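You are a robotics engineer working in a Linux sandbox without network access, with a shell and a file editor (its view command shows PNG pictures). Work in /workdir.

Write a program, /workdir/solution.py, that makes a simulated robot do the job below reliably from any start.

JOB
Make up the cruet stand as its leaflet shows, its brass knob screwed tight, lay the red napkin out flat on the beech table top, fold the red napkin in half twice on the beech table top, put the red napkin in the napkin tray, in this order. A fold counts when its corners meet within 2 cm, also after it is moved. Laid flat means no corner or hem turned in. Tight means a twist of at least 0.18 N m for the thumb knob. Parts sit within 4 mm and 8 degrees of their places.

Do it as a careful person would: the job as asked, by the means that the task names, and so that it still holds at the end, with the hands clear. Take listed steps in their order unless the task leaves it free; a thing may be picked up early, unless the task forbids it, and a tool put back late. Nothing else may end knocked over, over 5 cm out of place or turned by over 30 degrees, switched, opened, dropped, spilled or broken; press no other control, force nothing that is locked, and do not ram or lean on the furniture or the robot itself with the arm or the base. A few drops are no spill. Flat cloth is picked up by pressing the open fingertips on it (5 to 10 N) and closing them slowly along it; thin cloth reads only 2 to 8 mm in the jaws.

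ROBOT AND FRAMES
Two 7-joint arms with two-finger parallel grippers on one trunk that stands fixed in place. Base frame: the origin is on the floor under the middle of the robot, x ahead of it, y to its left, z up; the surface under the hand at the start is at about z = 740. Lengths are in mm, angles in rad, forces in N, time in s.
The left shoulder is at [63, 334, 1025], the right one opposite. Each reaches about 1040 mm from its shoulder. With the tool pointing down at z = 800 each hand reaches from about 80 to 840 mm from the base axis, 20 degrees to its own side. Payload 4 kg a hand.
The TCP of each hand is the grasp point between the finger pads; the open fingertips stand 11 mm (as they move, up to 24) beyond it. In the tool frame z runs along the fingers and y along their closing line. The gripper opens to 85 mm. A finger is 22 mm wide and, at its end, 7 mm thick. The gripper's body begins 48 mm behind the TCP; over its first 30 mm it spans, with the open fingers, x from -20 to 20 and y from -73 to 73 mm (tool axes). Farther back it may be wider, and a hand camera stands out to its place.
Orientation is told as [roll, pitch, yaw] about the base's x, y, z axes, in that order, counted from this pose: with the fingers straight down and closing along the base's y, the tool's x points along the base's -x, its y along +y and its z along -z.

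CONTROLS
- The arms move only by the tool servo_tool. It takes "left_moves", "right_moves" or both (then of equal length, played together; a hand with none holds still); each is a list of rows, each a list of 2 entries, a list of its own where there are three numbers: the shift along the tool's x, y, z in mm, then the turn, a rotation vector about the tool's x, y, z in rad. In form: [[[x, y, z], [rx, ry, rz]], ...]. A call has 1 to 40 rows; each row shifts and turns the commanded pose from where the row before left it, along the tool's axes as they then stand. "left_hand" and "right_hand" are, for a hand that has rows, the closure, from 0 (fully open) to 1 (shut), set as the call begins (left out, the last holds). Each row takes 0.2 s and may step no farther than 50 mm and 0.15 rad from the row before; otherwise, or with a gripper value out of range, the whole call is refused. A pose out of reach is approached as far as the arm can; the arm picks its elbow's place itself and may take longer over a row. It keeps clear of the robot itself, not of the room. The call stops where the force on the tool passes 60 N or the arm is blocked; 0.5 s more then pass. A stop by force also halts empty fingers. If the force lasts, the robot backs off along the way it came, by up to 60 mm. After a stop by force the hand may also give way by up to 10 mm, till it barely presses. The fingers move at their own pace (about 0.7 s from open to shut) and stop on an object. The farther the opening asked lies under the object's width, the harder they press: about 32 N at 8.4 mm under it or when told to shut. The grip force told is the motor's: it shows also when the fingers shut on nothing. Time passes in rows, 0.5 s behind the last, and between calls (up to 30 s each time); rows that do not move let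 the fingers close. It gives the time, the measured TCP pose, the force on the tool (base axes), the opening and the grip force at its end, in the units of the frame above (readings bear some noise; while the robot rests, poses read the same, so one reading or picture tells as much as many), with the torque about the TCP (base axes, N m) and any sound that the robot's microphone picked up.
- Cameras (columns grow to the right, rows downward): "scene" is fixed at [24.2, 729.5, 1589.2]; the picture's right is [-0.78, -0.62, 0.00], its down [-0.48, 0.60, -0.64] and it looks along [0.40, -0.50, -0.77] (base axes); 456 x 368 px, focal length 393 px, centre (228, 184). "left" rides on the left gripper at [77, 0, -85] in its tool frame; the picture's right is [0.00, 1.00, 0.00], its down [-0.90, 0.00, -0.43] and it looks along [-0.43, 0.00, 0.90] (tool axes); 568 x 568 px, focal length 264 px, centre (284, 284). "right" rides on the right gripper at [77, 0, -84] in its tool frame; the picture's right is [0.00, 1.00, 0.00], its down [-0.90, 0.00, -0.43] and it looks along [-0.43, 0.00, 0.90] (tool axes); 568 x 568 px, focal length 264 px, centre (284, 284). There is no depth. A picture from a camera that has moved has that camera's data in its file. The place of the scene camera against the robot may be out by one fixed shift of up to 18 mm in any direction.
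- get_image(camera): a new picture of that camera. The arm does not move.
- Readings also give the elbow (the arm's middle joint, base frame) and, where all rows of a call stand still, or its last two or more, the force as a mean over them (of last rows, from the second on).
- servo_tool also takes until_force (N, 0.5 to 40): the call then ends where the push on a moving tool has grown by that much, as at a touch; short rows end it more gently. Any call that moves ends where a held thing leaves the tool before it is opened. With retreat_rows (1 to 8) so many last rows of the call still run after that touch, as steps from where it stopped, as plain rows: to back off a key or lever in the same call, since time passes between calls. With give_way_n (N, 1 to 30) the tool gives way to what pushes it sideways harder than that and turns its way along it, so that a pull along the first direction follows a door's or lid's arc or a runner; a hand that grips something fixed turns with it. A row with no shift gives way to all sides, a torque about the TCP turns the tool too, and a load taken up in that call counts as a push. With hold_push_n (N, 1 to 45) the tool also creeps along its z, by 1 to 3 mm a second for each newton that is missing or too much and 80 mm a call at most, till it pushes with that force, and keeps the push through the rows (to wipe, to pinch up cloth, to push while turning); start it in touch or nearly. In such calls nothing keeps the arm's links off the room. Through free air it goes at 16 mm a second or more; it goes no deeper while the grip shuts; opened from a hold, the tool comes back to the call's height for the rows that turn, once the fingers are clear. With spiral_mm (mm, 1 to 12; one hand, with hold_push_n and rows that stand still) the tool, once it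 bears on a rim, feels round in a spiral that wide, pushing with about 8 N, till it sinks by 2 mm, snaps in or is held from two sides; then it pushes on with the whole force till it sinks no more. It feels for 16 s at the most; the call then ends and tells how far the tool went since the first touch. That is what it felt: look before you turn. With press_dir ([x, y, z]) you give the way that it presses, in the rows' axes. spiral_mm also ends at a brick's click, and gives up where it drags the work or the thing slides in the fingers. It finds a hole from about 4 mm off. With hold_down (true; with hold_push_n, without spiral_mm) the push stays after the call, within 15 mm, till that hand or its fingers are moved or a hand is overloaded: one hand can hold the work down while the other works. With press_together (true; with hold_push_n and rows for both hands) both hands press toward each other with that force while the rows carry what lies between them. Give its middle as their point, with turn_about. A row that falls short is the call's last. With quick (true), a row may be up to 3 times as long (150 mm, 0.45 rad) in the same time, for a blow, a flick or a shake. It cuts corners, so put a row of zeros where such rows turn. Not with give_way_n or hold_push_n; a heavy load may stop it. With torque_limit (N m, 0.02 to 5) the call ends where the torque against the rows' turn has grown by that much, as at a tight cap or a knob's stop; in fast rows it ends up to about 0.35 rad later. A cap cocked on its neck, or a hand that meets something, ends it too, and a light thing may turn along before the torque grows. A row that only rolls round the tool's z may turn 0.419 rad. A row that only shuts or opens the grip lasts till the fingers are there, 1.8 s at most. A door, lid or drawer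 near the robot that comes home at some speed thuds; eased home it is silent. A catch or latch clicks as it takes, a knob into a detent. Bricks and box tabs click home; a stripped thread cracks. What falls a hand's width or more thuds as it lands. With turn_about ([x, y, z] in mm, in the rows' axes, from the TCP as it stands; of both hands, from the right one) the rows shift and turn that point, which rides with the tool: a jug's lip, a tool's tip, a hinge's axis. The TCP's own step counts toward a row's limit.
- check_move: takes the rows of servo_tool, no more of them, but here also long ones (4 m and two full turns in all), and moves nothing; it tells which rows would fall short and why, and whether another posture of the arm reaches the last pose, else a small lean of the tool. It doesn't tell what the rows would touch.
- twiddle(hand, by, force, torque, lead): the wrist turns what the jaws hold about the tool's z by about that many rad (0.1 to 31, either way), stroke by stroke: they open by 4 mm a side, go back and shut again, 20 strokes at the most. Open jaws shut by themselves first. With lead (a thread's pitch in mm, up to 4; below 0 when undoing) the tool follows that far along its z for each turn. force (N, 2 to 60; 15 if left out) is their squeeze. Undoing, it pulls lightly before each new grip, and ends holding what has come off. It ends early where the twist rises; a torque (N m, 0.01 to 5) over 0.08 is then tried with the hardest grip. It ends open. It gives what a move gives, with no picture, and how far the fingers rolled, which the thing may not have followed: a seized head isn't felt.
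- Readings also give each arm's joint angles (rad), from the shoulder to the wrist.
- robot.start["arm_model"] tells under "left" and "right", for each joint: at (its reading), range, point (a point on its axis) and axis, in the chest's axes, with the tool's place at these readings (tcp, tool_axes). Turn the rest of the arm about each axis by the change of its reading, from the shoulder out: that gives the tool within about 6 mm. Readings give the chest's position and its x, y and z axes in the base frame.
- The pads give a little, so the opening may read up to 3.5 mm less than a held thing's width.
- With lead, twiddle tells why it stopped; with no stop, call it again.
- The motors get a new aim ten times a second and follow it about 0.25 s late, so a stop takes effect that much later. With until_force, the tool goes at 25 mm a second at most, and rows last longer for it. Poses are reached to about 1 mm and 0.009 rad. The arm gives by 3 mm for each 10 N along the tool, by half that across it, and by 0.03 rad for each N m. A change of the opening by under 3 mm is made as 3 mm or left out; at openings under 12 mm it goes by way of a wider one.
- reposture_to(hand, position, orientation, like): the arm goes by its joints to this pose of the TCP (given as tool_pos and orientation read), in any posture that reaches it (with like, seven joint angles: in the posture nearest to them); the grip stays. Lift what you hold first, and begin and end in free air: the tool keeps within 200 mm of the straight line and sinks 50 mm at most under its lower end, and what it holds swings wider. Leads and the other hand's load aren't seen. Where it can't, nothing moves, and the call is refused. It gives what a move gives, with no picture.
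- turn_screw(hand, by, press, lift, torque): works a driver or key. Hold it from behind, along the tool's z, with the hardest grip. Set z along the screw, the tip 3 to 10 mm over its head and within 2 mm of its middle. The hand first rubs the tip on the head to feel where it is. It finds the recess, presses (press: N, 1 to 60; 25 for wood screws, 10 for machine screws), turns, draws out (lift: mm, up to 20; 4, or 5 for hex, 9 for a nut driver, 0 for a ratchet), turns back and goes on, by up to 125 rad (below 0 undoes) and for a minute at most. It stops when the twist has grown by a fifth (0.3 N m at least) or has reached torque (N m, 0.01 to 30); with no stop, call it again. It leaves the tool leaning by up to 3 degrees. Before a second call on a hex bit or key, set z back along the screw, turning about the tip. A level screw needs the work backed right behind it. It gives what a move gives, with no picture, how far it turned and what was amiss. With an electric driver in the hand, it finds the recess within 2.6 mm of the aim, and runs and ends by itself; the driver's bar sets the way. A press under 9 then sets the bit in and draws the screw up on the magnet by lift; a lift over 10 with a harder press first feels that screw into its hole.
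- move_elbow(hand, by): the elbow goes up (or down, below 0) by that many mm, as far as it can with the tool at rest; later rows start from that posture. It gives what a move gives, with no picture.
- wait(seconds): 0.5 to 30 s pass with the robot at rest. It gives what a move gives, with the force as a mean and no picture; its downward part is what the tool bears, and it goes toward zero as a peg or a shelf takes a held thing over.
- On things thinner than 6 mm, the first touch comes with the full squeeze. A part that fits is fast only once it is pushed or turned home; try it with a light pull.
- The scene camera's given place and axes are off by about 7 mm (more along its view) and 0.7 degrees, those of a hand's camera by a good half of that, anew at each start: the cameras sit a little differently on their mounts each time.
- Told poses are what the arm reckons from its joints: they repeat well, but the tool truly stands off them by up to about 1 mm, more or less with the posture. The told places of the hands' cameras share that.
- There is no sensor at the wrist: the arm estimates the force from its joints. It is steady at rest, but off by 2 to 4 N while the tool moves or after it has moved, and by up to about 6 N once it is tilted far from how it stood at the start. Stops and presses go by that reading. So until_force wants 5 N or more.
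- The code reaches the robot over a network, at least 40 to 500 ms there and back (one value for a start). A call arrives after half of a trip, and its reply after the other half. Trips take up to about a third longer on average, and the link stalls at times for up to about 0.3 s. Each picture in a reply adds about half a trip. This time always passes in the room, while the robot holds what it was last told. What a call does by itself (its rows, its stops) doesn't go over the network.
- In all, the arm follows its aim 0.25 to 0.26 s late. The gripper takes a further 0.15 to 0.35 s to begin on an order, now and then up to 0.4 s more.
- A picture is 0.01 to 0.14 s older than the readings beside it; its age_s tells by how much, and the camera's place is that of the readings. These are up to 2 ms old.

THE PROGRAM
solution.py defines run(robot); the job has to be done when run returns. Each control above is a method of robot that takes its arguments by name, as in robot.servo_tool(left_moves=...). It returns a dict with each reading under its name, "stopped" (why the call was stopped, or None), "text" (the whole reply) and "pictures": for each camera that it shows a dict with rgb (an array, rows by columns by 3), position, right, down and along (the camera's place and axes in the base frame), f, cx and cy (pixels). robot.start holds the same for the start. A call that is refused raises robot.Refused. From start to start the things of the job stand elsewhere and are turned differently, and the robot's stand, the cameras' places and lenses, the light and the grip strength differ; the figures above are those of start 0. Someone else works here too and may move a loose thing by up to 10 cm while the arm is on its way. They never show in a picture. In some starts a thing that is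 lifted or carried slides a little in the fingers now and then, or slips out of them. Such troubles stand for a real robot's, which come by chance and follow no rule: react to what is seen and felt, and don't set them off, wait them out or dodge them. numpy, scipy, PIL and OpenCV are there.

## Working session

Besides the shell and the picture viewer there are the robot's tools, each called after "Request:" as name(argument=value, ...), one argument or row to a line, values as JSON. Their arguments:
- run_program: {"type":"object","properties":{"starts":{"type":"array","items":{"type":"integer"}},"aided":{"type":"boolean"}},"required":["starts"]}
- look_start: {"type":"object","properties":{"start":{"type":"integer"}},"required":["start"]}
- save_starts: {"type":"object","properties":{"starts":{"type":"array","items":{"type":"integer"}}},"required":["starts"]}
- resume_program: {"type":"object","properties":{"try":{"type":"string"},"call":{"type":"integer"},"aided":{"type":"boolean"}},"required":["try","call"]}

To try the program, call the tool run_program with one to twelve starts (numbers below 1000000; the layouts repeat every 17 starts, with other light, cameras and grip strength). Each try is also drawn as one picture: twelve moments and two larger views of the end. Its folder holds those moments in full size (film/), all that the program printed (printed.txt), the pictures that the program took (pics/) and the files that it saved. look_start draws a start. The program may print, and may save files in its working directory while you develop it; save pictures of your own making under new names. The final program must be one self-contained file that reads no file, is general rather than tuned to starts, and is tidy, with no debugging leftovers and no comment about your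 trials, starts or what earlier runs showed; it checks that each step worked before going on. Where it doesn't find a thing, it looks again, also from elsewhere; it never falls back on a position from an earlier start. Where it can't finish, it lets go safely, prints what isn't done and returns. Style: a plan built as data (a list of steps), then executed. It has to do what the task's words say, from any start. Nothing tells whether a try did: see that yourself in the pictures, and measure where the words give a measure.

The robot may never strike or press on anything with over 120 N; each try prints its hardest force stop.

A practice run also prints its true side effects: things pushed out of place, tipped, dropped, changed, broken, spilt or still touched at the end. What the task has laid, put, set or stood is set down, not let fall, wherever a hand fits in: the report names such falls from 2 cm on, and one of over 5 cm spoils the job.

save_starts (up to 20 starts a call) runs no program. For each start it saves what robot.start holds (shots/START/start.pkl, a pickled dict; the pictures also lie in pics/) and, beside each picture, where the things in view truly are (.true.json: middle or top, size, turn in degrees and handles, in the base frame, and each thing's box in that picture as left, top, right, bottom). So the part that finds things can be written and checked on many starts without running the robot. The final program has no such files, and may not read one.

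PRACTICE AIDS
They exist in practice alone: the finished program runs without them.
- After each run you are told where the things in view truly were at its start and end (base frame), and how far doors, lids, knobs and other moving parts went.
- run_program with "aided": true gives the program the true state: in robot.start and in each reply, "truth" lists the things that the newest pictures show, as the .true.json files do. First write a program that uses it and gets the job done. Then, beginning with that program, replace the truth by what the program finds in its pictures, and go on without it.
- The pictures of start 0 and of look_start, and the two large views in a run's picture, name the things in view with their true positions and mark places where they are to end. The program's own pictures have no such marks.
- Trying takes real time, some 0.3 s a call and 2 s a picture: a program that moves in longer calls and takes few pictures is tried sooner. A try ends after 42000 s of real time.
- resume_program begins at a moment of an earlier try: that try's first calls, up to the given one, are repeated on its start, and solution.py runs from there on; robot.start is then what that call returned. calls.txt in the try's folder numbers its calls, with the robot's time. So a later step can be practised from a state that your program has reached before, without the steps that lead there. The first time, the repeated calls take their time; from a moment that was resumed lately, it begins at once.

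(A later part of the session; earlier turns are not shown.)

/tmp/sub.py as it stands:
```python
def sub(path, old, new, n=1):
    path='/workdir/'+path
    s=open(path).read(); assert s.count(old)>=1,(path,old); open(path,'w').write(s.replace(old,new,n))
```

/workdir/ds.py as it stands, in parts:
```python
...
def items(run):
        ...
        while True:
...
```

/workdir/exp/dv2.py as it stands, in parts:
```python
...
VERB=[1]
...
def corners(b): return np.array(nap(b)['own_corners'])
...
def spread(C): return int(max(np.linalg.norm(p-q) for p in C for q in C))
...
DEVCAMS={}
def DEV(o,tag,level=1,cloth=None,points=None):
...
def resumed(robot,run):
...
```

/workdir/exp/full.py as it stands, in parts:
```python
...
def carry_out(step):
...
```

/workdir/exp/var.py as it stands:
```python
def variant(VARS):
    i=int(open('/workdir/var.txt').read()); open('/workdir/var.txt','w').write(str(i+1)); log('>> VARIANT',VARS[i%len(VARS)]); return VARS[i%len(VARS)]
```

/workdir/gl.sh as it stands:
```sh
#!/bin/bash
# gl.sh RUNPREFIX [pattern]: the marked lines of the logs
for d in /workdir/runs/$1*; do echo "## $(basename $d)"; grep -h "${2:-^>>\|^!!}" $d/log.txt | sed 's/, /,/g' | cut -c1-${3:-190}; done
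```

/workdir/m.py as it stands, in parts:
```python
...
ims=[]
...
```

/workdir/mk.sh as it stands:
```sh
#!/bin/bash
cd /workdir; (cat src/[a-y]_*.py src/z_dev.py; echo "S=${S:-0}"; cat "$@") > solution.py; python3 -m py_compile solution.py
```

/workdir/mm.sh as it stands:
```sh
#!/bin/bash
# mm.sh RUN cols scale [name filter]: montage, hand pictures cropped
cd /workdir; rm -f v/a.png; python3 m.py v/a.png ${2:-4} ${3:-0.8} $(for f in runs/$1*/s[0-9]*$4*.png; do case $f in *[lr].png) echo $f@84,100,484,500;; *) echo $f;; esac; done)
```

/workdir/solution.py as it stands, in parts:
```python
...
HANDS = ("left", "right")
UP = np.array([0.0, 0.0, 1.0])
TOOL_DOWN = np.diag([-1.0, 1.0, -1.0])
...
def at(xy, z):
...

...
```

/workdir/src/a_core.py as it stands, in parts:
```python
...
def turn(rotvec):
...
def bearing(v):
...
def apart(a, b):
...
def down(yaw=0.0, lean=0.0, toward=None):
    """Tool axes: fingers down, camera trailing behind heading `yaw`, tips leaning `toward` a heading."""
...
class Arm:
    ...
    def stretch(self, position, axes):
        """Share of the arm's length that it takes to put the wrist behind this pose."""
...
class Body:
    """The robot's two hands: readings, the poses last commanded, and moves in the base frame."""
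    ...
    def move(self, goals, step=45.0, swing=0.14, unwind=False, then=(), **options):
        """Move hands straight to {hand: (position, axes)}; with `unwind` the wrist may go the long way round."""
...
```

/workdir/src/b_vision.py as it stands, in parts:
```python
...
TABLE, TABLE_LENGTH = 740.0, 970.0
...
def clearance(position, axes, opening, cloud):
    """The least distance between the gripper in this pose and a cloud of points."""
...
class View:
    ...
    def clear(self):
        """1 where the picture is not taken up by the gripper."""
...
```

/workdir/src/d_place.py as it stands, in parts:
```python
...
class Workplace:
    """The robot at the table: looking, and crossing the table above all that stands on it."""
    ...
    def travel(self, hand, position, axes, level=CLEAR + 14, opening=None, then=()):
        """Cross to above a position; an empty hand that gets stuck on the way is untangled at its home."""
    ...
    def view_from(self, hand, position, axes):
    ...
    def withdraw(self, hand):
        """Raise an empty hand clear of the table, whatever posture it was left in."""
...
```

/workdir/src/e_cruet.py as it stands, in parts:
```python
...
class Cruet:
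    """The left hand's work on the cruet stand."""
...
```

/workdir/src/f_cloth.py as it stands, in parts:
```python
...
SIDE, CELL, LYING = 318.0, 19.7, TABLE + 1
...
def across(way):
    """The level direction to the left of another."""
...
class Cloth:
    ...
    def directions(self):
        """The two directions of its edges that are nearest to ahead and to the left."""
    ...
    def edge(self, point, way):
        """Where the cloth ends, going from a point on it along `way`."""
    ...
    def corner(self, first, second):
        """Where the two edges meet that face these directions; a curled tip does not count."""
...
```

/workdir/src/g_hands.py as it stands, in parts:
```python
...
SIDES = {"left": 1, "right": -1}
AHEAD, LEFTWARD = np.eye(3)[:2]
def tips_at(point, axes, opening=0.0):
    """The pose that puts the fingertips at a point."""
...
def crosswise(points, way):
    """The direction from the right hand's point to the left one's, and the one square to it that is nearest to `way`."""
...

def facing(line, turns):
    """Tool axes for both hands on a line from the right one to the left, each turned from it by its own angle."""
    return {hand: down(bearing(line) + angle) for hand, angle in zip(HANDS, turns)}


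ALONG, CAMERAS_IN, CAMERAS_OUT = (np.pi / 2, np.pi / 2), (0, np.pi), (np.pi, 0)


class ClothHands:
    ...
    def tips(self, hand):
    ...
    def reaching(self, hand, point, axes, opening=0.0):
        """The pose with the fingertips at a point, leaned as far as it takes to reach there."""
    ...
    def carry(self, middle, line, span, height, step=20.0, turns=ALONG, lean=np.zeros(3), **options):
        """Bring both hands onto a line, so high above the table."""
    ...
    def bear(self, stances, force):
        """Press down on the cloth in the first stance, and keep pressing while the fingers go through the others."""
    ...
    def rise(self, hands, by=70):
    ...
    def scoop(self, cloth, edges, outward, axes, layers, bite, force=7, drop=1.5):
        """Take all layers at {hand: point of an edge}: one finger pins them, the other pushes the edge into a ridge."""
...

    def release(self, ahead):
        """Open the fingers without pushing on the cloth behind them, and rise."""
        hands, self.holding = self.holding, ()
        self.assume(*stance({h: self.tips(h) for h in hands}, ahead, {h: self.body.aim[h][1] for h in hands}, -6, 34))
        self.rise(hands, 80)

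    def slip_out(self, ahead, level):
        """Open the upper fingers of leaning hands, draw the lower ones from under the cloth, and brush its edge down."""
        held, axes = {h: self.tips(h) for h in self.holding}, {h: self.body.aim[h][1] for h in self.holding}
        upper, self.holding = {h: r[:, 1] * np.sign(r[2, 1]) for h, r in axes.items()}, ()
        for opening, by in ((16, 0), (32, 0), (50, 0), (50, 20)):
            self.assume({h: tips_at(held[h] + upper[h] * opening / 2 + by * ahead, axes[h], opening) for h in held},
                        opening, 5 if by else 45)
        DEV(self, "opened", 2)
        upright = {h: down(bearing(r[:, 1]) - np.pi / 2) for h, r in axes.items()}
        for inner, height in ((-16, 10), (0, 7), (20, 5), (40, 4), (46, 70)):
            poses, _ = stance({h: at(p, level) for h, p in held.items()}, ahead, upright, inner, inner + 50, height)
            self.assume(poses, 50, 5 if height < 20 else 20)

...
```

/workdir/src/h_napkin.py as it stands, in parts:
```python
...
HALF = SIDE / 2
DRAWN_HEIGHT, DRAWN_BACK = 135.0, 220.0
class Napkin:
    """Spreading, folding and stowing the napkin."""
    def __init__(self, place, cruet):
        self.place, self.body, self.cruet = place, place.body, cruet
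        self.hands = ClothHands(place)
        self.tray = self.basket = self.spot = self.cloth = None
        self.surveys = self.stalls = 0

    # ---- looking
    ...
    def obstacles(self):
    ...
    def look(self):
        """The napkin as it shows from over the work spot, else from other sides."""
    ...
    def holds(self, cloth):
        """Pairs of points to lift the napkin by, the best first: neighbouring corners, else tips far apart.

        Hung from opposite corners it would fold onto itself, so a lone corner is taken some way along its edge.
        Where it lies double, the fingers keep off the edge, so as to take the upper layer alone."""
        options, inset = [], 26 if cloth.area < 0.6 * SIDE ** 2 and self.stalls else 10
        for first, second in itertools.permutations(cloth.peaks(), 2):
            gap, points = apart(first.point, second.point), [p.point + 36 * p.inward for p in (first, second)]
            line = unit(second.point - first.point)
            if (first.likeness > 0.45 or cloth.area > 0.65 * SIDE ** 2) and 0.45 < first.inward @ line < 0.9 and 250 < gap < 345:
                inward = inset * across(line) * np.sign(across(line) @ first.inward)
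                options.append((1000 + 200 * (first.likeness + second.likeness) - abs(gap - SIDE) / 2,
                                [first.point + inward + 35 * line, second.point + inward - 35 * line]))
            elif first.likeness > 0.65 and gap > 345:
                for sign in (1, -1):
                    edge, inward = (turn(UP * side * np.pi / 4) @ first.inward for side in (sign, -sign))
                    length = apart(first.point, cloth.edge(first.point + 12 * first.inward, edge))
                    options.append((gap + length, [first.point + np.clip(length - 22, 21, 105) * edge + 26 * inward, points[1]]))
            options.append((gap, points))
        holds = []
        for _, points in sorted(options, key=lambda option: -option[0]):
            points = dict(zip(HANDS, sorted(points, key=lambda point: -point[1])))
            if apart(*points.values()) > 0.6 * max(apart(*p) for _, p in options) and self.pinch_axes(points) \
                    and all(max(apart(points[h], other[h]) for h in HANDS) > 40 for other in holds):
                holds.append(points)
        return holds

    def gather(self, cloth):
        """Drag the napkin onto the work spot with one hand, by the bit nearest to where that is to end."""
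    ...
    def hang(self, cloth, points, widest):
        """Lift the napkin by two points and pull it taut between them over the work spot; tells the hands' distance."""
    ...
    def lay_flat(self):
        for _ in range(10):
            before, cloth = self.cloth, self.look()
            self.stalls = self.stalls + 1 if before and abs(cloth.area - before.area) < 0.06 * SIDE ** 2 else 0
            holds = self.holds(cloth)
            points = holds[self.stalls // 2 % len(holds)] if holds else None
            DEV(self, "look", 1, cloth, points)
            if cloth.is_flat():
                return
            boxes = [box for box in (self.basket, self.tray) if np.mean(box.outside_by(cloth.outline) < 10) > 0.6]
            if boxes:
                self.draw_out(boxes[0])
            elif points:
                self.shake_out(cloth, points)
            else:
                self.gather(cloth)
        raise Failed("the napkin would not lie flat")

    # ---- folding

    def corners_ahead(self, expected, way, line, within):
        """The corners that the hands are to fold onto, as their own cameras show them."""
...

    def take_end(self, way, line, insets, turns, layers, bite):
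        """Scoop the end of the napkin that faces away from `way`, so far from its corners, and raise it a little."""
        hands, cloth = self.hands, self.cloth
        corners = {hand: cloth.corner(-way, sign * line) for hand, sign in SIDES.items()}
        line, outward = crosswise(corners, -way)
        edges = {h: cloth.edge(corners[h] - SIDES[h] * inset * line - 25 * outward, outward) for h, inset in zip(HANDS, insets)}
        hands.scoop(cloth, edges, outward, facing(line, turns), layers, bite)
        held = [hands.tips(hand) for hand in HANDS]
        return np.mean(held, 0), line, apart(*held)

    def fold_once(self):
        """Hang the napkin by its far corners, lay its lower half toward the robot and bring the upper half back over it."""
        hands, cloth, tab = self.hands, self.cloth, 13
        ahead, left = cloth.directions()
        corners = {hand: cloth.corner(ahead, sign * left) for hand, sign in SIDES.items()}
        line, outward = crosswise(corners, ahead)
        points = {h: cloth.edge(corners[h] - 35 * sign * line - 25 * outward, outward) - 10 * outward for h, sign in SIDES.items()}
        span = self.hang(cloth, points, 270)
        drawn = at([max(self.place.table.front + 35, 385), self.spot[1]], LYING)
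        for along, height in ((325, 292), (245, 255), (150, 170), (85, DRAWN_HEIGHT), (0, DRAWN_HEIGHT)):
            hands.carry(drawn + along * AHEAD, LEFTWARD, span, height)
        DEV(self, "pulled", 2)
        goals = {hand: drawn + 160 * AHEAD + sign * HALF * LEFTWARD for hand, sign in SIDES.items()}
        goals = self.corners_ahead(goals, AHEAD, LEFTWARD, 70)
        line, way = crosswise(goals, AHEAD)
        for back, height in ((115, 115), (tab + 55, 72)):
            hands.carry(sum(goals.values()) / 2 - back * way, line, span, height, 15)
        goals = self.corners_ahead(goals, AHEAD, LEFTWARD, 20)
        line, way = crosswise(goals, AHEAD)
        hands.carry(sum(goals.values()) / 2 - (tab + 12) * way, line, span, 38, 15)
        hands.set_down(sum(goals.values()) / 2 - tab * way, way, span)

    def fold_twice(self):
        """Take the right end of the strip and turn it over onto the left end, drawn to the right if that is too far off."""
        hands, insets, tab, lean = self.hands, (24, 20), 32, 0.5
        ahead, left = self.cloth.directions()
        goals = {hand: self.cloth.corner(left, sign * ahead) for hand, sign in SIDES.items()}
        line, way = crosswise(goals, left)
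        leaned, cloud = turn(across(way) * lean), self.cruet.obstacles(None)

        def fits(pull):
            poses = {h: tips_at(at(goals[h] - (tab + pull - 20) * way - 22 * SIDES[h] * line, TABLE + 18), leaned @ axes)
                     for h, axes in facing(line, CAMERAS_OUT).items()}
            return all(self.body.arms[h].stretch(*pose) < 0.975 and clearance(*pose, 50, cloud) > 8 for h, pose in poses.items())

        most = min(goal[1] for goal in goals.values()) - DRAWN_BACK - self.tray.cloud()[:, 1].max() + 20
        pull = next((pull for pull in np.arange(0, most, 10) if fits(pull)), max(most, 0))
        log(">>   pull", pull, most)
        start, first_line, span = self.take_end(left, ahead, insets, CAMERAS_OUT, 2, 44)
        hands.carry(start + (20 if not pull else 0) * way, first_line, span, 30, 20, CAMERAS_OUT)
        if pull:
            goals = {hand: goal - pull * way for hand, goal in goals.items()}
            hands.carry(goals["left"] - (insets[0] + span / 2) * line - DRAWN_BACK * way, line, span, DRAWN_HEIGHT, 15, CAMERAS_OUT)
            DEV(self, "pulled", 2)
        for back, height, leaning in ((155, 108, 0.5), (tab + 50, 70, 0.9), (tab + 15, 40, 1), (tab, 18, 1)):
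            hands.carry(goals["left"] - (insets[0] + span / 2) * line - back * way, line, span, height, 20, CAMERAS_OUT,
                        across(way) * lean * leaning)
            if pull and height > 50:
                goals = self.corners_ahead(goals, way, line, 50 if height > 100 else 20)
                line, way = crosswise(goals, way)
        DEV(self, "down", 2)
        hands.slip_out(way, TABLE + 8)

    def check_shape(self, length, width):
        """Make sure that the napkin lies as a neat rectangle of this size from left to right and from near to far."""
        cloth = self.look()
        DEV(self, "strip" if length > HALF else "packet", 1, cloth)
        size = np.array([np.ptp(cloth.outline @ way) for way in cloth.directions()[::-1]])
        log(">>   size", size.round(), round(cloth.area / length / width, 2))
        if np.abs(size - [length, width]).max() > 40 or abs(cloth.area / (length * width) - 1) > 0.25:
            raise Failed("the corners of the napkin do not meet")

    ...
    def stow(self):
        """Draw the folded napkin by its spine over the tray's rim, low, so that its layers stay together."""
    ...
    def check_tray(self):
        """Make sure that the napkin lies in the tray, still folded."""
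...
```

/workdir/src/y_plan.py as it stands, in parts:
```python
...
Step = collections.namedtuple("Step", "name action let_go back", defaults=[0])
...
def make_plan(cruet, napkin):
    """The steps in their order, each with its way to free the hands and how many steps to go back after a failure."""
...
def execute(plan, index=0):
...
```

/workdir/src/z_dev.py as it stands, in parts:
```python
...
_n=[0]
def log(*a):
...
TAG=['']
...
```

```bash
cd /workdir; python3 - <<'E'
exec(open('/tmp/sub.py').read())
g='src/g_hands.py'; h='src/h_napkin.py'
sub(g,'''def facing(line, turns):
    """Tool axes for both hands on a line from the right one to the left, each turned from it by its own angle."""
    return {hand: down(bearing(line) + angle) for hand, angle in zip(HANDS, turns)}


ALONG, CAMERAS_IN, CAMERAS_OUT = (np.pi / 2, np.pi / 2), (0, np.pi), (np.pi, 0)
''','''def facing(line, turns):
    """Tool axes for both hands on a line from the right one to the left, each with its own yaw and lean along it."""
    return {hand: down(bearing(line) + yaw, lean, bearing(line)) for hand, (yaw, lean) in zip(HANDS, turns)}


ALONG = (np.pi / 2, 0), (np.pi / 2, 0)
WRISTS_APART = (np.pi, -0.07), (0, 0.12)
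''')
sub(g,'''    def slip_out(self, ahead, level):''','''    def slip_out(self, ahead, upright, level):''')
sub(g,'''        upright = {h: down(bearing(r[:, 1]) - np.pi / 2) for h, r in axes.items()}
''','')
s=open(h).read()
a=s.index('    def take_end(self'); b=s.index('    def fold_once(self')
s=s[:a]+s[b:]
a=s.index('    def fold_twice(self'); b=s.index('    def check_shape(self')
s=s[:a]+'''    def fold_twice(self):
        """Take the right end of the strip and turn it over onto the left end, drawn to the right if that is too far off."""
        hands, cloth, insets, tab, lean = self.hands, self.cloth, (24, 20), 34, 0.5
        ahead, left = cloth.directions()
        goals, ends = ({h: cloth.corner(side * left, sign * ahead) for h, sign in SIDES.items()} for side in (1, -1))
        line, way = crosswise(goals, left)
        leaned, cloud = turn(across(way) * lean), self.cruet.obstacles(None)

        def fits(pull):
            poses = {h: tips_at(at(goals[h] - pull * left - (tab - 20) * way - 22 * SIDES[h] * line, TABLE + 18), leaned @ axes)
                     for h, axes in facing(line, WRISTS_APART).items()}
            return all(self.body.arms[h].stretch(*pose) < 0.975 and clearance(*pose, 50, cloud) > 8 for h, pose in poses.items())

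        most = min(goal[1] for goal in goals.values()) - DRAWN_BACK - self.tray.cloud()[:, 1].max() + 20
        pull = next((pull for pull in np.arange(0, most, 10) if fits(pull)), max(most, 0))
        log(">>   pull", pull, most)
        end_line, outward = crosswise(ends, -left)
        edges = {h: cloth.edge(ends[h] - SIDES[h] * inset * end_line - 25 * outward, outward) for h, inset in zip(HANDS, insets)}
        hands.scoop(cloth, edges, outward, facing(end_line, WRISTS_APART), 2, 44)
        start, span = np.mean([hands.tips(hand) for hand in HANDS], 0), apart(*map(hands.tips, HANDS))
        hands.carry(start + (0 if pull else 20) * left, end_line, span, 30, 20, WRISTS_APART)
        if pull:
            goals = {hand: goal - pull * left for hand, goal in goals.items()}
            along = (sum(goals.values()) / 2 - start) @ left - DRAWN_BACK
            hands.carry(start + along * left, end_line, span, DRAWN_HEIGHT, 15, WRISTS_APART)
            DEV(self, "pulled", 2)
        for back, height, leaning in ((155, 108, 0.5), (tab + 50, 70, 0.9), (tab + 15, 40, 1), (tab, 18, 1)):
            hands.carry(goals["left"] - (insets[0] + span / 2) * line - back * way, line, span, height, 20, WRISTS_APART,
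                        across(way) * lean * leaning)
            if pull and height > 50:
                goals = self.corners_ahead(goals, way, line, 50 if height > 100 else 20)
                line, way = crosswise(goals, way)
        DEV(self, "down", 2)
        hands.slip_out(way, facing(line, WRISTS_APART), TABLE + 8)

'''+s[b:]
s=s.replace('''        options, inset = [], 26 if cloth.area < 0.6 * SIDE ** 2 and self.stalls else 10
''','''        options, double = [], cloth.area < 0.6 * SIDE ** 2 and (self.stalls or self.folded)
        inset, along = (32, 45) if double else (10, 35)
''').replace('''[first.point + inward + 35 * line, second.point + inward - 35 * line]''','''[first.point + inward + along * line, second.point + inward - along * line]''')
s=s.replace('''        self.surveys = self.stalls = 0
''','''        self.surveys, self.stalls, self.folded = 0, 0, False
''').replace('''        span = self.hang(cloth, points, 270)
''','''        span, self.folded = self.hang(cloth, points, 270), True
''').replace('''            else:
                self.gather(cloth)
''','''            else:
                self.gather(cloth)
            self.folded = False
''')
open(h,'w').write(s)
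E
cat > exp/loop.py <<'E'
VERB[0]=2
DEVCAMS.update(scooped='lr')
T0=_time.time(); CAP=85*60
_lg=Body.call
def _capped(self,control,**a):
    if _time.time()-T0>CAP: log('!! TIME CAP'); raise SystemExit
    return _lg(self,control,**a)
Body.call=_capped
TRIES=3
def pairs(C):
    return min(max(np.linalg.norm(C[a]-C[b]),np.linalg.norm(C[c]-C[d])) for a,b,c,d in ((0,1,3,2),(0,3,1,2)))
def attempt(nk,name,f):
    ok=carry_out(Step(name,f,nk.let_go)); log(f'>> == {name}: {ok} call {_n[0]} real {(_time.time()-T0)/60:.0f} min'); return ok
def closeups(nk,tag,top=True):
    TAG[0]=tag
    for h in HANDS: nk.place.look(h)
    TAG[0]=''
def packet_views(nk,tag):
    cl=nk.cloth; c=cl.corner(LEFTWARD,AHEAD); TAG[0]=tag
    nk.place.view_from('right',at(cl.middle+[20,0,0],900),TOOL_DOWN); TAG[0]=''
def rounds(nk):
    b=nk.body
    while True:
        if not attempt(nk,'flat',nk.lay_flat): continue
        if not attempt(nk,'fold1',lambda:(nk.fold_once(),closeups(nk,'strip'))): continue
        attempt(nk,'check1',lambda:nk.check_shape(SIDE,HALF)); g=pairs(corners(b)); log('>> RESULT1',round(g))
        if g>22: continue
        if not attempt(nk,'fold2',lambda:(nk.fold_twice(),closeups(nk,'packet'))): continue
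        attempt(nk,'check2',lambda:(nk.check_shape(HALF,HALF),packet_views(nk,'packet_top'))); g=spread(corners(b)); log('>> RESULT2',g)
        if g>32: continue
        if not attempt(nk,'stow',nk.stow): continue
        attempt(nk,'check3',lambda:(nk.check_tray(),packet_views(nk,'tray_top'))); log('>> RESULT3',spread(corners(b)))
        nk.place.withdraw('right')
def run(robot):
    place=Workplace(robot); cruet=Cruet(place); nk=Napkin(place,cruet); plan=make_plan(cruet,nk)
    execute(plan[:[s.name for s in plan].index('lay the napkin out flat')]); log(f'>> == cruet done {len(cruet.fitted)} real {(_time.time()-T0)/60:.0f} min')
    if nk.spot is not None: rounds(nk)
E
cat > exp/m2.py <<'E'
def run(robot):
    nk,b=resumed(robot,'094'); DEVCAMS.update(down='s',pulled='s')
    nk.look(); nk.fold_once(); closeups(nk,'strip'); nk.check_shape(SIDE,HALF); nk.fold_twice(); closeups(nk,'packet'); nk.check_shape(HALF,HALF); packet_views(nk,'packet_top')
    nk.stow(); nk.check_tray(); packet_views(nk,'tray_top')
E
S=4 ./mk.sh exp/dv2.py exp/loop.py exp/m2.py
```

```text
(no output)
```

Request:
resume_program(
  try="096_start4",
  call=429,
  aided=true,
)

```text
start 4: the program ran to its end; ended at 1094 s after 149 calls; force stops 0; side effects: none; picture: runs/131_start4/film.png
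truly, at the start (base frame, mm): cruet stand middle [565.0, 253.0, 803.0], turned -69.0 degrees; handle post middle [419.0, 491.0, 796.0], turned -93.0 degrees; salt shaker middle [400.0, 207.0, 778.0], turned 45.0 degrees; pepper shaker middle [279.0, 488.0, 778.0], turned 118.0 degrees; sesame oil cruet middle [468.0, 397.0, 784.0], turned -160.0 degrees; rice vinegar cruet middle [373.0, 306.0, 784.0], turned 91.0 degrees; thumb knob middle [346.0, 537.0, 756.0], turned 165.0 degrees; red napkin middle [661.0, -243.0, 770.0], its own corners [[610.0, -124.0, 759.0], [573.0, -307.0, 756.0], [730.0, -357.0, 757.0], [742.0, -178.0, 757.0]], 32% lying open; beech table top top [598.0, 50.0, 740.0], turned -90.0 degrees; napkin tray top [408.0, -270.0, 745.0], turned -90.0 degrees; linen basket middle [659.0, -244.0, 758.0], turned -95.0 degrees; peg board middle [389.0, 492.0, 755.0], turned -93.0 degrees; napkin tray middle [408.0, -270.0, 754.0], turned -90.0 degrees; leaflet middle [800.0, 292.0, 873.0], turned -86.0 degrees
truly, at the end (base frame, mm): cruet stand middle [563.0, 441.0, 803.0], turned -69.0 degrees; handle post middle [562.0, 441.0, 810.0], turned -75.0 degrees; salt shaker middle [512.0, 462.0, 790.0], turned 30.0 degrees; pepper shaker middle [540.0, 390.0, 790.0], turned -159.0 degrees; sesame oil cruet middle [584.0, 491.0, 796.0], turned 87.0 degrees; rice vinegar cruet middle [614.0, 418.0, 796.0], turned -120.0 degrees; thumb knob middle [563.0, 441.0, 865.0], turned 165.0 degrees; red napkin middle [415.0, -284.0, 754.0], its own corners [[494.0, -200.0, 746.0], [386.0, -322.0, 797.0], [494.0, -210.0, 758.0], [492.0, -209.0, 747.0]], 24% lying open; beech table top top [598.0, 50.0, 740.0], turned -90.0 degrees; napkin tray top [408.0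, -270.0, 745.0], turned -90.0 degrees; napkin tray middle [408.0, -270.0, 754.0], turned -90.0 degrees; linen basket middle [657.0, -244.0, 758.0], turned -94.0 degrees; splash collar middle [373.0, -565.0, 753.0], turned -90.0 degrees; peg board middle [389.0, 492.0, 755.0], turned -92.0 degrees; enamel pot middle [548.0, -685.0, 781.0], turned -90.0 degrees
```

```bash
cd /workdir; ./gl.sh 131 | grep -v same | cut -c1-170; cat runs/131*/printed.txt | tail -5; ./mm.sh 131 5 0.7
```

```text
## 131_start4
>>   pinched  #20 [[309,225,741],[331,-88,741],[625,-57,740],[619,205,741]] tips [([612,189,742],2.0),([624,-40,742],1.7)]
>>   taut231  #25 [[445,229,797],[453,-81,814],[464,-52,1058],[487,186,1059]] tips [([480,190,1075],2.0),([480,-41,1075],1.7)]
>>   pulled   #31 [[562,226,746],[529,-87,743],[369,-47,858],[392,184,857]] tips [([385,186,873],2.0),([385,-36,875],1.7)]
>>   goals [564,228,741] [531,-87,741]
>>   goals [571,227,741] [530,-87,741]
>>   laid     #42 30 [561,179,741] [7,44,3] 21 [514,-42,741] [15,-45,2] tips [([551,167,748],2.0),([525,-24,749],1.7)]
>>   unpinched #48 03 [564,221,741] [-2,1,1] 12 [527,-98,741] [-16,3,0] tips [([555,206,742],52.8),([520,-64,742],51.9)]
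>> strip call 57 t 975.2 open 0.51 area 0.463 03 [565,220,741] [-1,-4,1] 12 [526,-98,744] [-1,7,1]
>>   size [327. 161.] 0.93
>>   pull 90.0 173.1230494109417
>>   scooped  #75 03 [566,219,741] [-1,-4,1] 12 [524,-55,743] [-3,0,20] tips [([503,-50,743],10.7),([413,-49,746],2.3)]
>>   pulled   #78 [[542,132,741],[420,-135,784],[518,-88,895],[541,128,742]] tips [([500,-82,875],10.7),([410,-81,876],2.3)]
>>   goals [539,135,741] [407,144,741]
>>   goals [540,135,741] [403,145,741]
>>   down     #87 [[543,132,741],[439,-5,775],[532,107,778],[542,129,742]] tips [([514,103,758],10.4),([424,109,758],2.3)]
>>   opened   #92 [[543,132,741],[437,-11,769],[545,116,760],[542,130,742]] tips [([514,102,770],50.5),([424,107,771],50.5)]
>> packet call 104 t 1031.0 open 0.27 area 0.25 [[543,132,741],[425,2,764],[545,121,752],[542,130,742]]
>>   size [166. 169.] 1.0
>>   scooped  #133 [[537,140,741],[431,45,795],[539,132,750],[536,137,742]] tips [([400,421,1069],85.3),([462,42,744],5.2)]
>>   drag     #136 [[496,-41,741],[392,-109,852],[497,-53,753],[494,-46,742]] tips [([400,421,1069],85.3),([424,-115,801],5.2)]
>>   drag     #138 [[495,-127,760],[391,-220,857],[496,-138,778],[491,-136,764]] tips [([400,421,1069],85.3),([423,-226,805],5.2)]
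>>   drag     #140 [[495,-193,747],[391,-279,841],[495,-204,758],[493,-202,747]] tips [([400,421,1069],85.3),([423,-285,790],5.2)]
>>   drag     #142 [[495,-190,746],[391,-296,809],[495,-200,757],[493,-199,747]] tips [([400,421,1069],85.3),([423,-296,757],5.2)]
>> stowed call 147 t 1092.2 open 0.24 area 0.215 [[494,-200,746],[386,-322,797],[494,-210,758],[492,-209,747]]
>>   size [152. 156.] 0.86
```

View /workdir/v/a.png

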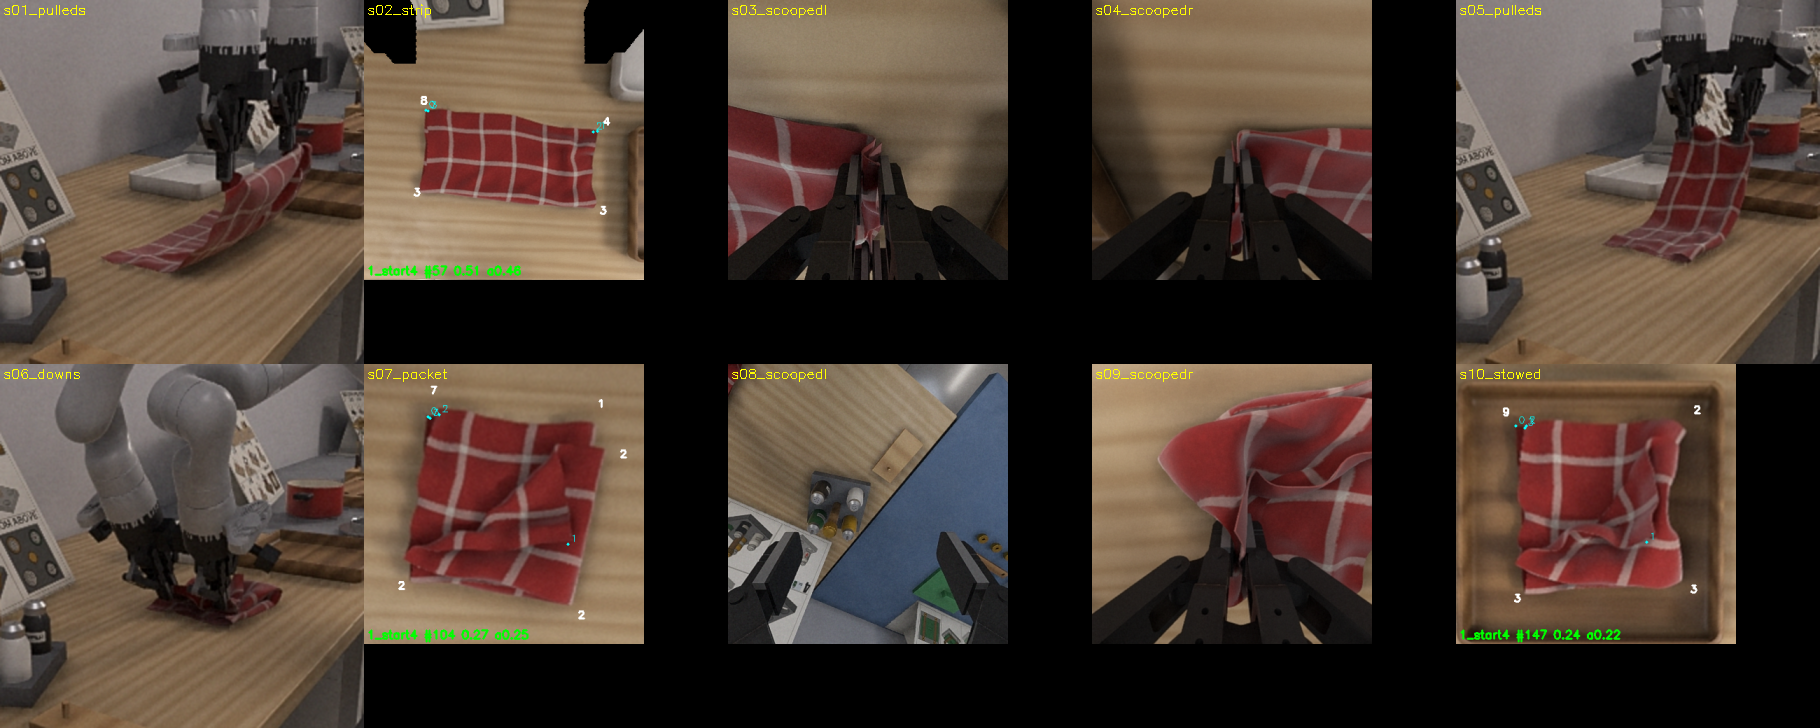

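```bash
cd /workdir; grep -n "#5[5-9]\|#6[0-9]\|#7[0-5]" runs/131*/log.txt | grep -v pic | cut -c1-215 | tail -13; sed -n '486,487p' runs/131*/calls.txt | cut -c1-100
python3 - <<'E'
exec(open('/tmp/sub.py').read())
sub('src/h_napkin.py','def fold_twice(self):','def fold_twice(self, bite=44, force=7, drop=1.5):')
sub('src/h_napkin.py','facing(end_line, WRISTS_APART), 2, 44)','facing(end_line, WRISTS_APART), 2, bite, force, drop)')
E
cat > exp/m3.py <<'E'
def run(robot):
    nk,b=resumed(robot,'131'); DEVCAMS.clear()
    v=variant([dict(bite=49),dict(bite=46,force=12,drop=2.5),dict(bite=41,force=10,drop=2.5)])
    nk.look(); nk.fold_twice(**v); nk.check_shape(HALF,HALF)
E
echo 0 > var.txt; S=4 ./mk.sh exp/dv2.py exp/var.py exp/loop.py exp/m3.py
```

```text
74:#62 985.9 servo L3 [507.4, -73.3, 769.6] [-0.03, -0.07, 3.13] q[1.1, -0.5, 1.1, -0.4] F[0, 2, 1] w49.3 g0.0 R3 [409.2, -73.7, 772.5] [0.02, -0.12, -0.02] q[2.0, 0.6, 0.5, 1.9] F[-1, 0, 1] w49.3 g0.2  [2s] 
75:#63 986.6 servo L1 [505.0, -74.0, 772.3] [-0.03, -0.06, 3.13] q[1.1, -0.5, 1.1, -0.4] F[2, 1, 1] w49.3 g0.0  [2s] 
76:#64 988.5 servo L7 [503.6, -73.8, 762.5] [-0.03, -0.06, 3.13] q[1.2, -0.5, 1.1, -0.4] F[0, 2, 7] w49.6 g1.1 R7 [410.5, -72.2, 763.1] [0.02, -0.12, -0.02] q[2.0, 0.7, 0.4, 1.8] F[-2, 0, 8] w49.6 g1.1  [6s] 
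77:#65 990.2 servo L3 [505.2, -70.2, 763.9] [-0.03, -0.07, 3.14] q[1.1, -0.5, 1.1, -0.4] F[0, 0, 9] w40.0 g0.8 R3 [410.3, -71.2, 764.4] [0.03, -0.12, -0.02] q[2.0, 0.7, 0.4, 1.8] F[-1, -4, 9] w40.0 g3.3  [5s] 
78:#66 991.3 servo L3 [505.4, -65.3, 764.9] [-0.04, -0.07, 3.12] q[1.2, -0.5, 1.1, -0.4] F[1, 0, 7] w30.4 g0.5 R3 [409.6, -63.7, 765.5] [0.04, -0.12, -0.02] q[2.0, 0.7, 0.4, 1.8] F[-1, -3, 7] w31.3 g2.1  [4s] 
79:#67 992.5 servo L3 [506.1, -60.3, 765.5] [-0.05, -0.07, 3.13] q[1.1, -0.4, 1.1, -0.4] F[0, 0, 7] w20.9 g0.3 R3 [409.4, -61.3, 766.2] [0.05, -0.12, -0.03] q[2.0, 0.7, 0.4, 1.8] F[2, -3, 6] w22.0 g2.0  [4s] 
80:#68 993.2 servo L1 [505.3, -58.7, 766.4] [-0.0, -0.07, 3.13] q[1.2, -0.5, 1.1, -0.4] F[1, 0, 5] w20.3 g0.0 R1 [408.2, -56.8, 767.2] [0.01, -0.12, -0.01] q[2.0, 0.6, 0.5, 1.8] F[1, -1, -2] w21.2 g0.1  [3s] 
81:#69 994.2 servo L1 [505.1, -58.4, 767.2] [0.0, -0.08, 3.13] q[1.2, -0.5, 1.1, -0.4] F[1, 1, 1] w20.9 g0.1 R1 [409.6, -58.4, 769.6] [0.0, -0.12, -0.02] q[2.0, 0.6, 0.5, 1.8] F[-2, -2, 0] w21.2 g0.0 stopped in row 
82:#70 996.2 servo L3 [505.1, -53.8, 767.3] [0.0, -0.07, 3.13] q[1.2, -0.5, 1.1, -0.4] F[1, 1, 1] w13.3 g4.4 R3 [409.8, -54.1, 770.1] [0.0, -0.12, -0.02] q[1.9, 0.6, 0.5, 1.8] F[-1, 0, -1] w13.3 g0.0  [5s] 
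83:#71 997.9 servo L3 [505.0, -49.6, 767.4] [0.0, -0.07, 3.13] q[1.2, -0.5, 1.1, -0.4] F[1, 1, 1] w10.7 g23.6 R3 [410.1, -49.3, 770.5] [0.0, -0.12, -0.02] q[1.9, 0.6, 0.5, 1.8] F[1, -2, 1] w4.1 g9.1  [5s] 
84:#72 999.1 servo R1 [410.0, -49.4, 769.8] [0.0, -0.12, -0.02] q[1.9, 0.6, 0.5, 1.8] F[-1, -2, -1] w6.1 g0.8  [4s] 
85:#73 1000.2 servo R1 [410.1, -49.2, 770.1] [0.0, -0.12, -0.02] q[1.9, 0.6, 0.5, 1.8] F[-1, -2, 0] w2.3 g24.2  [4s] 
88:>>   scooped  #75 03 [566, 219, 741] [-1, -4, 1] 12 [524, -55, 743] [-3, 0, 20] tips [([503, -50, 743], 10.7), ([413, -49, 746], 2.3)]
486 975.3 s get_image
487 977.5 s servo_tool
```

Request:
resume_program(
  try="131_start4",
  call=486,
  aided=true,
)

```text
start 4: the program ran to its end; ended at 1034 s after 49 calls; force stops 0; side effects: none; picture: runs/132_start4/film.png
truly, at the start (base frame, mm): cruet stand middle [565.0, 253.0, 803.0], turned -69.0 degrees; handle post middle [419.0, 491.0, 796.0], turned -93.0 degrees; salt shaker middle [400.0, 207.0, 778.0], turned 45.0 degrees; pepper shaker middle [279.0, 488.0, 778.0], turned 118.0 degrees; sesame oil cruet middle [468.0, 397.0, 784.0], turned -160.0 degrees; rice vinegar cruet middle [373.0, 306.0, 784.0], turned 91.0 degrees; thumb knob middle [346.0, 537.0, 756.0], turned 165.0 degrees; red napkin middle [661.0, -243.0, 770.0], its own corners [[610.0, -124.0, 759.0], [573.0, -307.0, 756.0], [730.0, -357.0, 757.0], [742.0, -178.0, 757.0]], 32% lying open; beech table top top [598.0, 50.0, 740.0], turned -90.0 degrees; napkin tray top [408.0, -270.0, 745.0], turned -90.0 degrees; linen basket middle [659.0, -244.0, 758.0], turned -95.0 degrees; peg board middle [389.0, 492.0, 755.0], turned -93.0 degrees; napkin tray middle [408.0, -270.0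, 754.0], turned -90.0 degrees; leaflet middle [800.0, 292.0, 873.0], turned -86.0 degrees
truly, at the end (base frame, mm): cruet stand middle [563.0, 441.0, 803.0], turned -69.0 degrees; handle post middle [562.0, 441.0, 810.0], turned -75.0 degrees; salt shaker middle [512.0, 462.0, 790.0], turned 30.0 degrees; pepper shaker middle [540.0, 390.0, 790.0], turned -159.0 degrees; sesame oil cruet middle [584.0, 491.0, 796.0], turned 87.0 degrees; rice vinegar cruet middle [614.0, 418.0, 796.0], turned -120.0 degrees; thumb knob middle [563.0, 441.0, 865.0], turned 165.0 degrees; red napkin middle [476.0, 59.0, 747.0], its own corners [[549.0, 130.0, 741.0], [556.0, 125.0, 753.0], [556.0, 134.0, 756.0], [549.0, 127.0, 742.0]], 28% lying open; beech table top top [598.0, 50.0, 740.0], turned -90.0 degrees; napkin tray top [408.0, -270.0, 745.0], turned -90.0 degrees; peg board middle [389.0, 492.0, 755.0], turned -92.0 degrees; leaflet middle [800.0, 292.0, 873.0], turned -86.0 degrees
```

Request:
resume_program(
  try="131_start4",
  call=486,
  aided=true,
)

```text
start 4: the program ran to its end; ended at 1032 s after 48 calls; force stops 0; side effects: none; picture: runs/133_start4/film.png
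truly, at the start (base frame, mm): cruet stand middle [565.0, 253.0, 803.0], turned -69.0 degrees; handle post middle [419.0, 491.0, 796.0], turned -93.0 degrees; salt shaker middle [400.0, 207.0, 778.0], turned 45.0 degrees; pepper shaker middle [279.0, 488.0, 778.0], turned 118.0 degrees; sesame oil cruet middle [468.0, 397.0, 784.0], turned -160.0 degrees; rice vinegar cruet middle [373.0, 306.0, 784.0], turned 91.0 degrees; thumb knob middle [346.0, 537.0, 756.0], turned 165.0 degrees; red napkin middle [661.0, -243.0, 770.0], its own corners [[610.0, -124.0, 759.0], [573.0, -307.0, 756.0], [730.0, -357.0, 757.0], [742.0, -178.0, 757.0]], 32% lying open; beech table top top [598.0, 50.0, 740.0], turned -90.0 degrees; napkin tray top [408.0, -270.0, 745.0], turned -90.0 degrees; linen basket middle [659.0, -244.0, 758.0], turned -95.0 degrees; peg board middle [389.0, 492.0, 755.0], turned -93.0 degrees; napkin tray middle [408.0, -270.0, 754.0], turned -90.0 degrees; leaflet middle [800.0, 292.0, 873.0], turned -86.0 degrees
truly, at the end (base frame, mm): cruet stand middle [563.0, 441.0, 803.0], turned -69.0 degrees; handle post middle [562.0, 441.0, 810.0], turned -75.0 degrees; salt shaker middle [512.0, 462.0, 790.0], turned 30.0 degrees; pepper shaker middle [540.0, 390.0, 790.0], turned -159.0 degrees; sesame oil cruet middle [584.0, 491.0, 796.0], turned 87.0 degrees; rice vinegar cruet middle [614.0, 418.0, 796.0], turned -120.0 degrees; thumb knob middle [563.0, 441.0, 865.0], turned 165.0 degrees; red napkin middle [483.0, 64.0, 747.0], its own corners [[564.0, 122.0, 741.0], [564.0, 122.0, 761.0], [579.0, 129.0, 748.0], [563.0, 119.0, 742.0]], 27% lying open; beech table top top [598.0, 50.0, 740.0], turned -90.0 degrees; napkin tray top [408.0, -270.0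, 745.0], turned -90.0 degrees; peg board middle [389.0, 492.0, 755.0], turned -92.0 degrees; leaflet middle [800.0, 292.0, 873.0], turned -86.0 degrees
```

Request:
resume_program(
  try="131_start4",
  call=486,
  aided=true,
)

```text
start 4: the program ran to its end; ended at 1032 s after 47 calls; force stops 0; side effects: none; picture: runs/134_start4/film.png
truly, at the start (base frame, mm): cruet stand middle [565.0, 253.0, 803.0], turned -69.0 degrees; handle post middle [419.0, 491.0, 796.0], turned -93.0 degrees; salt shaker middle [400.0, 207.0, 778.0], turned 45.0 degrees; pepper shaker middle [279.0, 488.0, 778.0], turned 118.0 degrees; sesame oil cruet middle [468.0, 397.0, 784.0], turned -160.0 degrees; rice vinegar cruet middle [373.0, 306.0, 784.0], turned 91.0 degrees; thumb knob middle [346.0, 537.0, 756.0], turned 165.0 degrees; red napkin middle [661.0, -243.0, 770.0], its own corners [[610.0, -124.0, 759.0], [573.0, -307.0, 756.0], [730.0, -357.0, 757.0], [742.0, -178.0, 757.0]], 32% lying open; beech table top top [598.0, 50.0, 740.0], turned -90.0 degrees; napkin tray top [408.0, -270.0, 745.0], turned -90.0 degrees; linen basket middle [659.0, -244.0, 758.0], turned -95.0 degrees; peg board middle [389.0, 492.0, 755.0], turned -93.0 degrees; napkin tray middle [408.0, -270.0, 754.0], turned -90.0 degrees; leaflet middle [800.0, 292.0, 873.0], turned -86.0 degrees
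truly, at the end (base frame, mm): cruet stand middle [563.0, 441.0, 803.0], turned -69.0 degrees; handle post middle [562.0, 441.0, 810.0], turned -75.0 degrees; salt shaker middle [512.0, 462.0, 790.0], turned 30.0 degrees; pepper shaker middle [540.0, 390.0, 790.0], turned -159.0 degrees; sesame oil cruet middle [584.0, 491.0, 796.0], turned 87.0 degrees; rice vinegar cruet middle [614.0, 418.0, 796.0], turned -120.0 degrees; thumb knob middle [563.0, 441.0, 865.0], turned 165.0 degrees; red napkin middle [479.0, 65.0, 746.0], its own corners [[557.0, 131.0, 741.0], [557.0, 131.0, 754.0], [570.0, 129.0, 741.0], [556.0, 129.0, 742.0]], 27% lying open; beech table top top [598.0, 50.0, 740.0], turned -90.0 degrees; napkin tray top [408.0, -270.0, 745.0], turned -90.0 degrees; peg board middle [389.0, 492.0, 755.0], turned -92.0 degrees; leaflet middle [800.0, 292.0, 873.0], turned -86.0 degrees
```

```bash
cd /workdir; for r in 132 133 134; do ./gl.sh $r | grep -v 'same\|goals' | cut -c1-150; done;  python3 m.py v/a.png 3 0.8 runs/13[234]*/s*packet.png
```

```text
## 132_start4
>> VARIANT {'bite': 49}
>>   pull 90.0 179.1615059328754
>>   scooped  #21 03 [564,218,741] [-2,-4,1] 12 [525,-47,743] [2,0,16] tips [([504,-46,744],2.3),([413,-45,748],2.9)]
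>>   pulled   #24 03 [552,122,741] [-2,-5,1] 12 [522,-82,873] [2,0,16] tips [([500,-81,873],2.3),([410,-81,875],2.9)]
>>   down     #33 order 0312 [548,131,742] [[0,-4,1],[-3,-36,14],[-1,-28,27]] SPREAD 38 36 tips [([524,95,756],2.3),([435,94,758],2.9)]
>>   opened   #38 order 0321 [549,131,741] [[-1,-4,1],[4,-29,22],[1,-34,24]] SPREAD 41 34 tips [([524,93,768],50.5),([436,93,770],49.9)]
>> packet call 49 t 1033.9 open 0.28 area 0.251 order 0312 [549,130,741] [[0,-3,1],[7,-5,12],[7,4,15]] SPREAD 17 9
>>   size [169. 170.] 1.0
## 133_start4
>> VARIANT {'bite': 46,'force': 12,'drop': 2.5}
>>   pull 90.0 180.59494276076498
>>   scooped  #21 03 [567,219,741] [-2,-4,1] 12 [524,-49,740] [10,5,26] tips [([504,-48,743],2.9),([411,-50,746],2.0)]
>>   pulled   #24 03 [564,120,741] [-2,-4,1] 12 [521,-81,873] [9,6,25] tips [([500,-81,875],2.9),([408,-79,876],2.0)]
>>   down     #33 order 0312 [564,122,741] [[-1,-4,1],[-9,-33,16],[2,-18,35]] SPREAD 39 34 tips [([535,92,758],2.9),([443,98,758],2.0)]
>>   opened   #38 order 0321 [564,122,741] [[-1,-3,1],[6,-8,33],[-9,-30,36]] SPREAD 47 31 tips [([536,90,770],49.6),([443,96,770],49.9)]
>> packet call 48 t 1032.0 open 0.27 area 0.239 order 0321 [564,122,741] [[-1,-3,1],[15,7,7],[0,0,20]] SPREAD 21 18
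>>   size [164. 168.] 0.96
## 134_start4
>> VARIANT {'bite': 41,'force': 10,'drop': 2.5}
>>   pull 90.0 179.22844123194594
>>   scooped  #20 03 [565,220,741] [-1,-4,1] 12 [525,-53,741] [5,5,30] tips [([503,-53,743],2.3),([412,-54,747],2.0)]
>>   pulled   #23 03 [558,125,741] [-1,-4,1] 12 [522,-82,873] [3,7,30] tips [([500,-82,875],2.3),([409,-81,876],2.0)]
>>   down     #32 order 0312 [557,131,741] [[-2,-3,1],[-5,-34,16],[1,-16,39]] SPREAD 42 34 tips [([531,98,759],2.3),([440,100,758],2.0)]
>>   opened   #37 order 0321 [557,131,741] [[-2,-3,1],[8,-9,23],[-4,-30,27]] SPREAD 40 30 tips [([531,96,771],50.5),([440,97,771],49.9)]
>> packet call 47 t 1032.2 open 0.27 area 0.236 order 0231 [557,131,741] [[13,-2,0],[-1,-2,1],[0,0,13]] SPREAD 18 14
>>   size [159. 169.] 0.94
```

View /workdir/v/a.png

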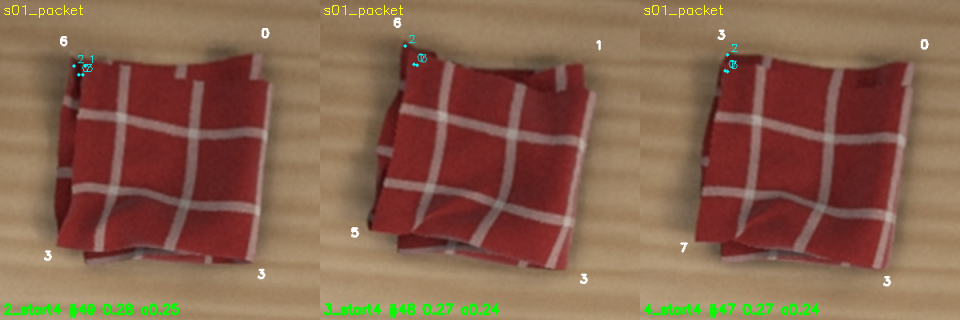

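```bash
cd /workdir; python3 - <<'E'
exec(open('/tmp/sub.py').read())
sub('src/h_napkin.py','def fold_twice(self, bite=44, force=7, drop=1.5):','def fold_twice(self, bite=47, force=9, drop=2.2):')
sub('src/g_hands.py','''    def release(self, ahead):''','''    def pat(self, hand, points, axes):
        """Press lightly on the cloth with shut fingers, at one point after another."""
        self.place.travel(hand, *self.reaching(hand, at(points[0], TABLE + 70), axes), opening=0)
        for point in points:
            for height, step in ((45, 30), (14, 8)):
                self.body.move({hand: self.reaching(hand, at(point, point[2] + height), axes)}, step)
            self.bear([({hand: self.body.aim[hand]}, 0)], 5)
            self.rise([hand], 45)
            DEV(self, "pat", 2)

    def release(self, ahead):''')
E
cat > exp/m4.py <<'E'
def run(robot):
    nk,b=resumed(robot,'131'); DEVCAMS.clear()
    cl=nk.look(); a,l=cl.directions(); c=cl.corner(l,a)
    nk.hands.pat('right',[c-12*a-k*l+6*UP for k in (34,14)],down(bearing(a)))
    nk.check_shape(HALF,HALF); nk.stow(); nk.check_tray()
    cl=nk.cloth; a,l=cl.directions(); c=cl.corner(l,a)
    nk.hands.pat('right',[c-12*a-k*l+6*UP for k in (34,14)],down(bearing(a))); nk.check_tray()
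E
S=4 ./mk.sh exp/dv2.py exp/var.py exp/loop.py exp/m4.py; tail -3 runs/133*/calls.txt
```

```text
532 1030.8 s servo_tool
533 1032.0 s servo_tool
534 1032.0 s get_image
```

Request:
resume_program(
  try="133_start4",
  call=534,
  aided=true,
)

```text
start 4: the program ran to its end; ended at 1102 s after 65 calls; force stops 0; side effects: none; picture: runs/135_start4/film.png
truly, at the start (base frame, mm): cruet stand middle [565.0, 253.0, 803.0], turned -69.0 degrees; handle post middle [419.0, 491.0, 796.0], turned -93.0 degrees; salt shaker middle [400.0, 207.0, 778.0], turned 45.0 degrees; pepper shaker middle [279.0, 488.0, 778.0], turned 118.0 degrees; sesame oil cruet middle [468.0, 397.0, 784.0], turned -160.0 degrees; rice vinegar cruet middle [373.0, 306.0, 784.0], turned 91.0 degrees; thumb knob middle [346.0, 537.0, 756.0], turned 165.0 degrees; red napkin middle [661.0, -243.0, 770.0], its own corners [[610.0, -124.0, 759.0], [573.0, -307.0, 756.0], [730.0, -357.0, 757.0], [742.0, -178.0, 757.0]], 32% lying open; beech table top top [598.0, 50.0, 740.0], turned -90.0 degrees; napkin tray top [408.0, -270.0, 745.0], turned -90.0 degrees; linen basket middle [659.0, -244.0, 758.0], turned -95.0 degrees; peg board middle [389.0, 492.0, 755.0], turned -93.0 degrees; napkin tray middle [408.0, -270.0, 754.0], turned -90.0 degrees; leaflet middle [800.0, 292.0, 873.0], turned -86.0 degrees
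truly, at the end (base frame, mm): cruet stand middle [563.0, 441.0, 803.0], turned -69.0 degrees; handle post middle [562.0, 441.0, 810.0], turned -75.0 degrees; salt shaker middle [512.0, 462.0, 790.0], turned 30.0 degrees; pepper shaker middle [540.0, 390.0, 790.0], turned -159.0 degrees; sesame oil cruet middle [584.0, 491.0, 796.0], turned 87.0 degrees; rice vinegar cruet middle [614.0, 418.0, 796.0], turned -120.0 degrees; thumb knob middle [563.0, 441.0, 865.0], turned 165.0 degrees; red napkin middle [419.0, -282.0, 753.0], its own corners [[494.0, -211.0, 748.0], [493.0, -219.0, 760.0], [511.0, -211.0, 752.0], [496.0, -227.0, 746.0]], 24% lying open; beech table top top [598.0, 50.0, 740.0], turned -90.0 degrees; napkin tray top [408.0, -270.0, 745.0], turned -90.0 degrees; napkin tray middle [408.0, -270.0, 754.0], turned -90.0 degrees; peg board middle [389.0, 492.0, 755.0], turned -92.0 degrees; linen basket middle [657.0, -244.0, 758.0], turned -94.0 degrees; splash collar middle [373.0, -565.0, 753.0], turned -90.0 degrees
```

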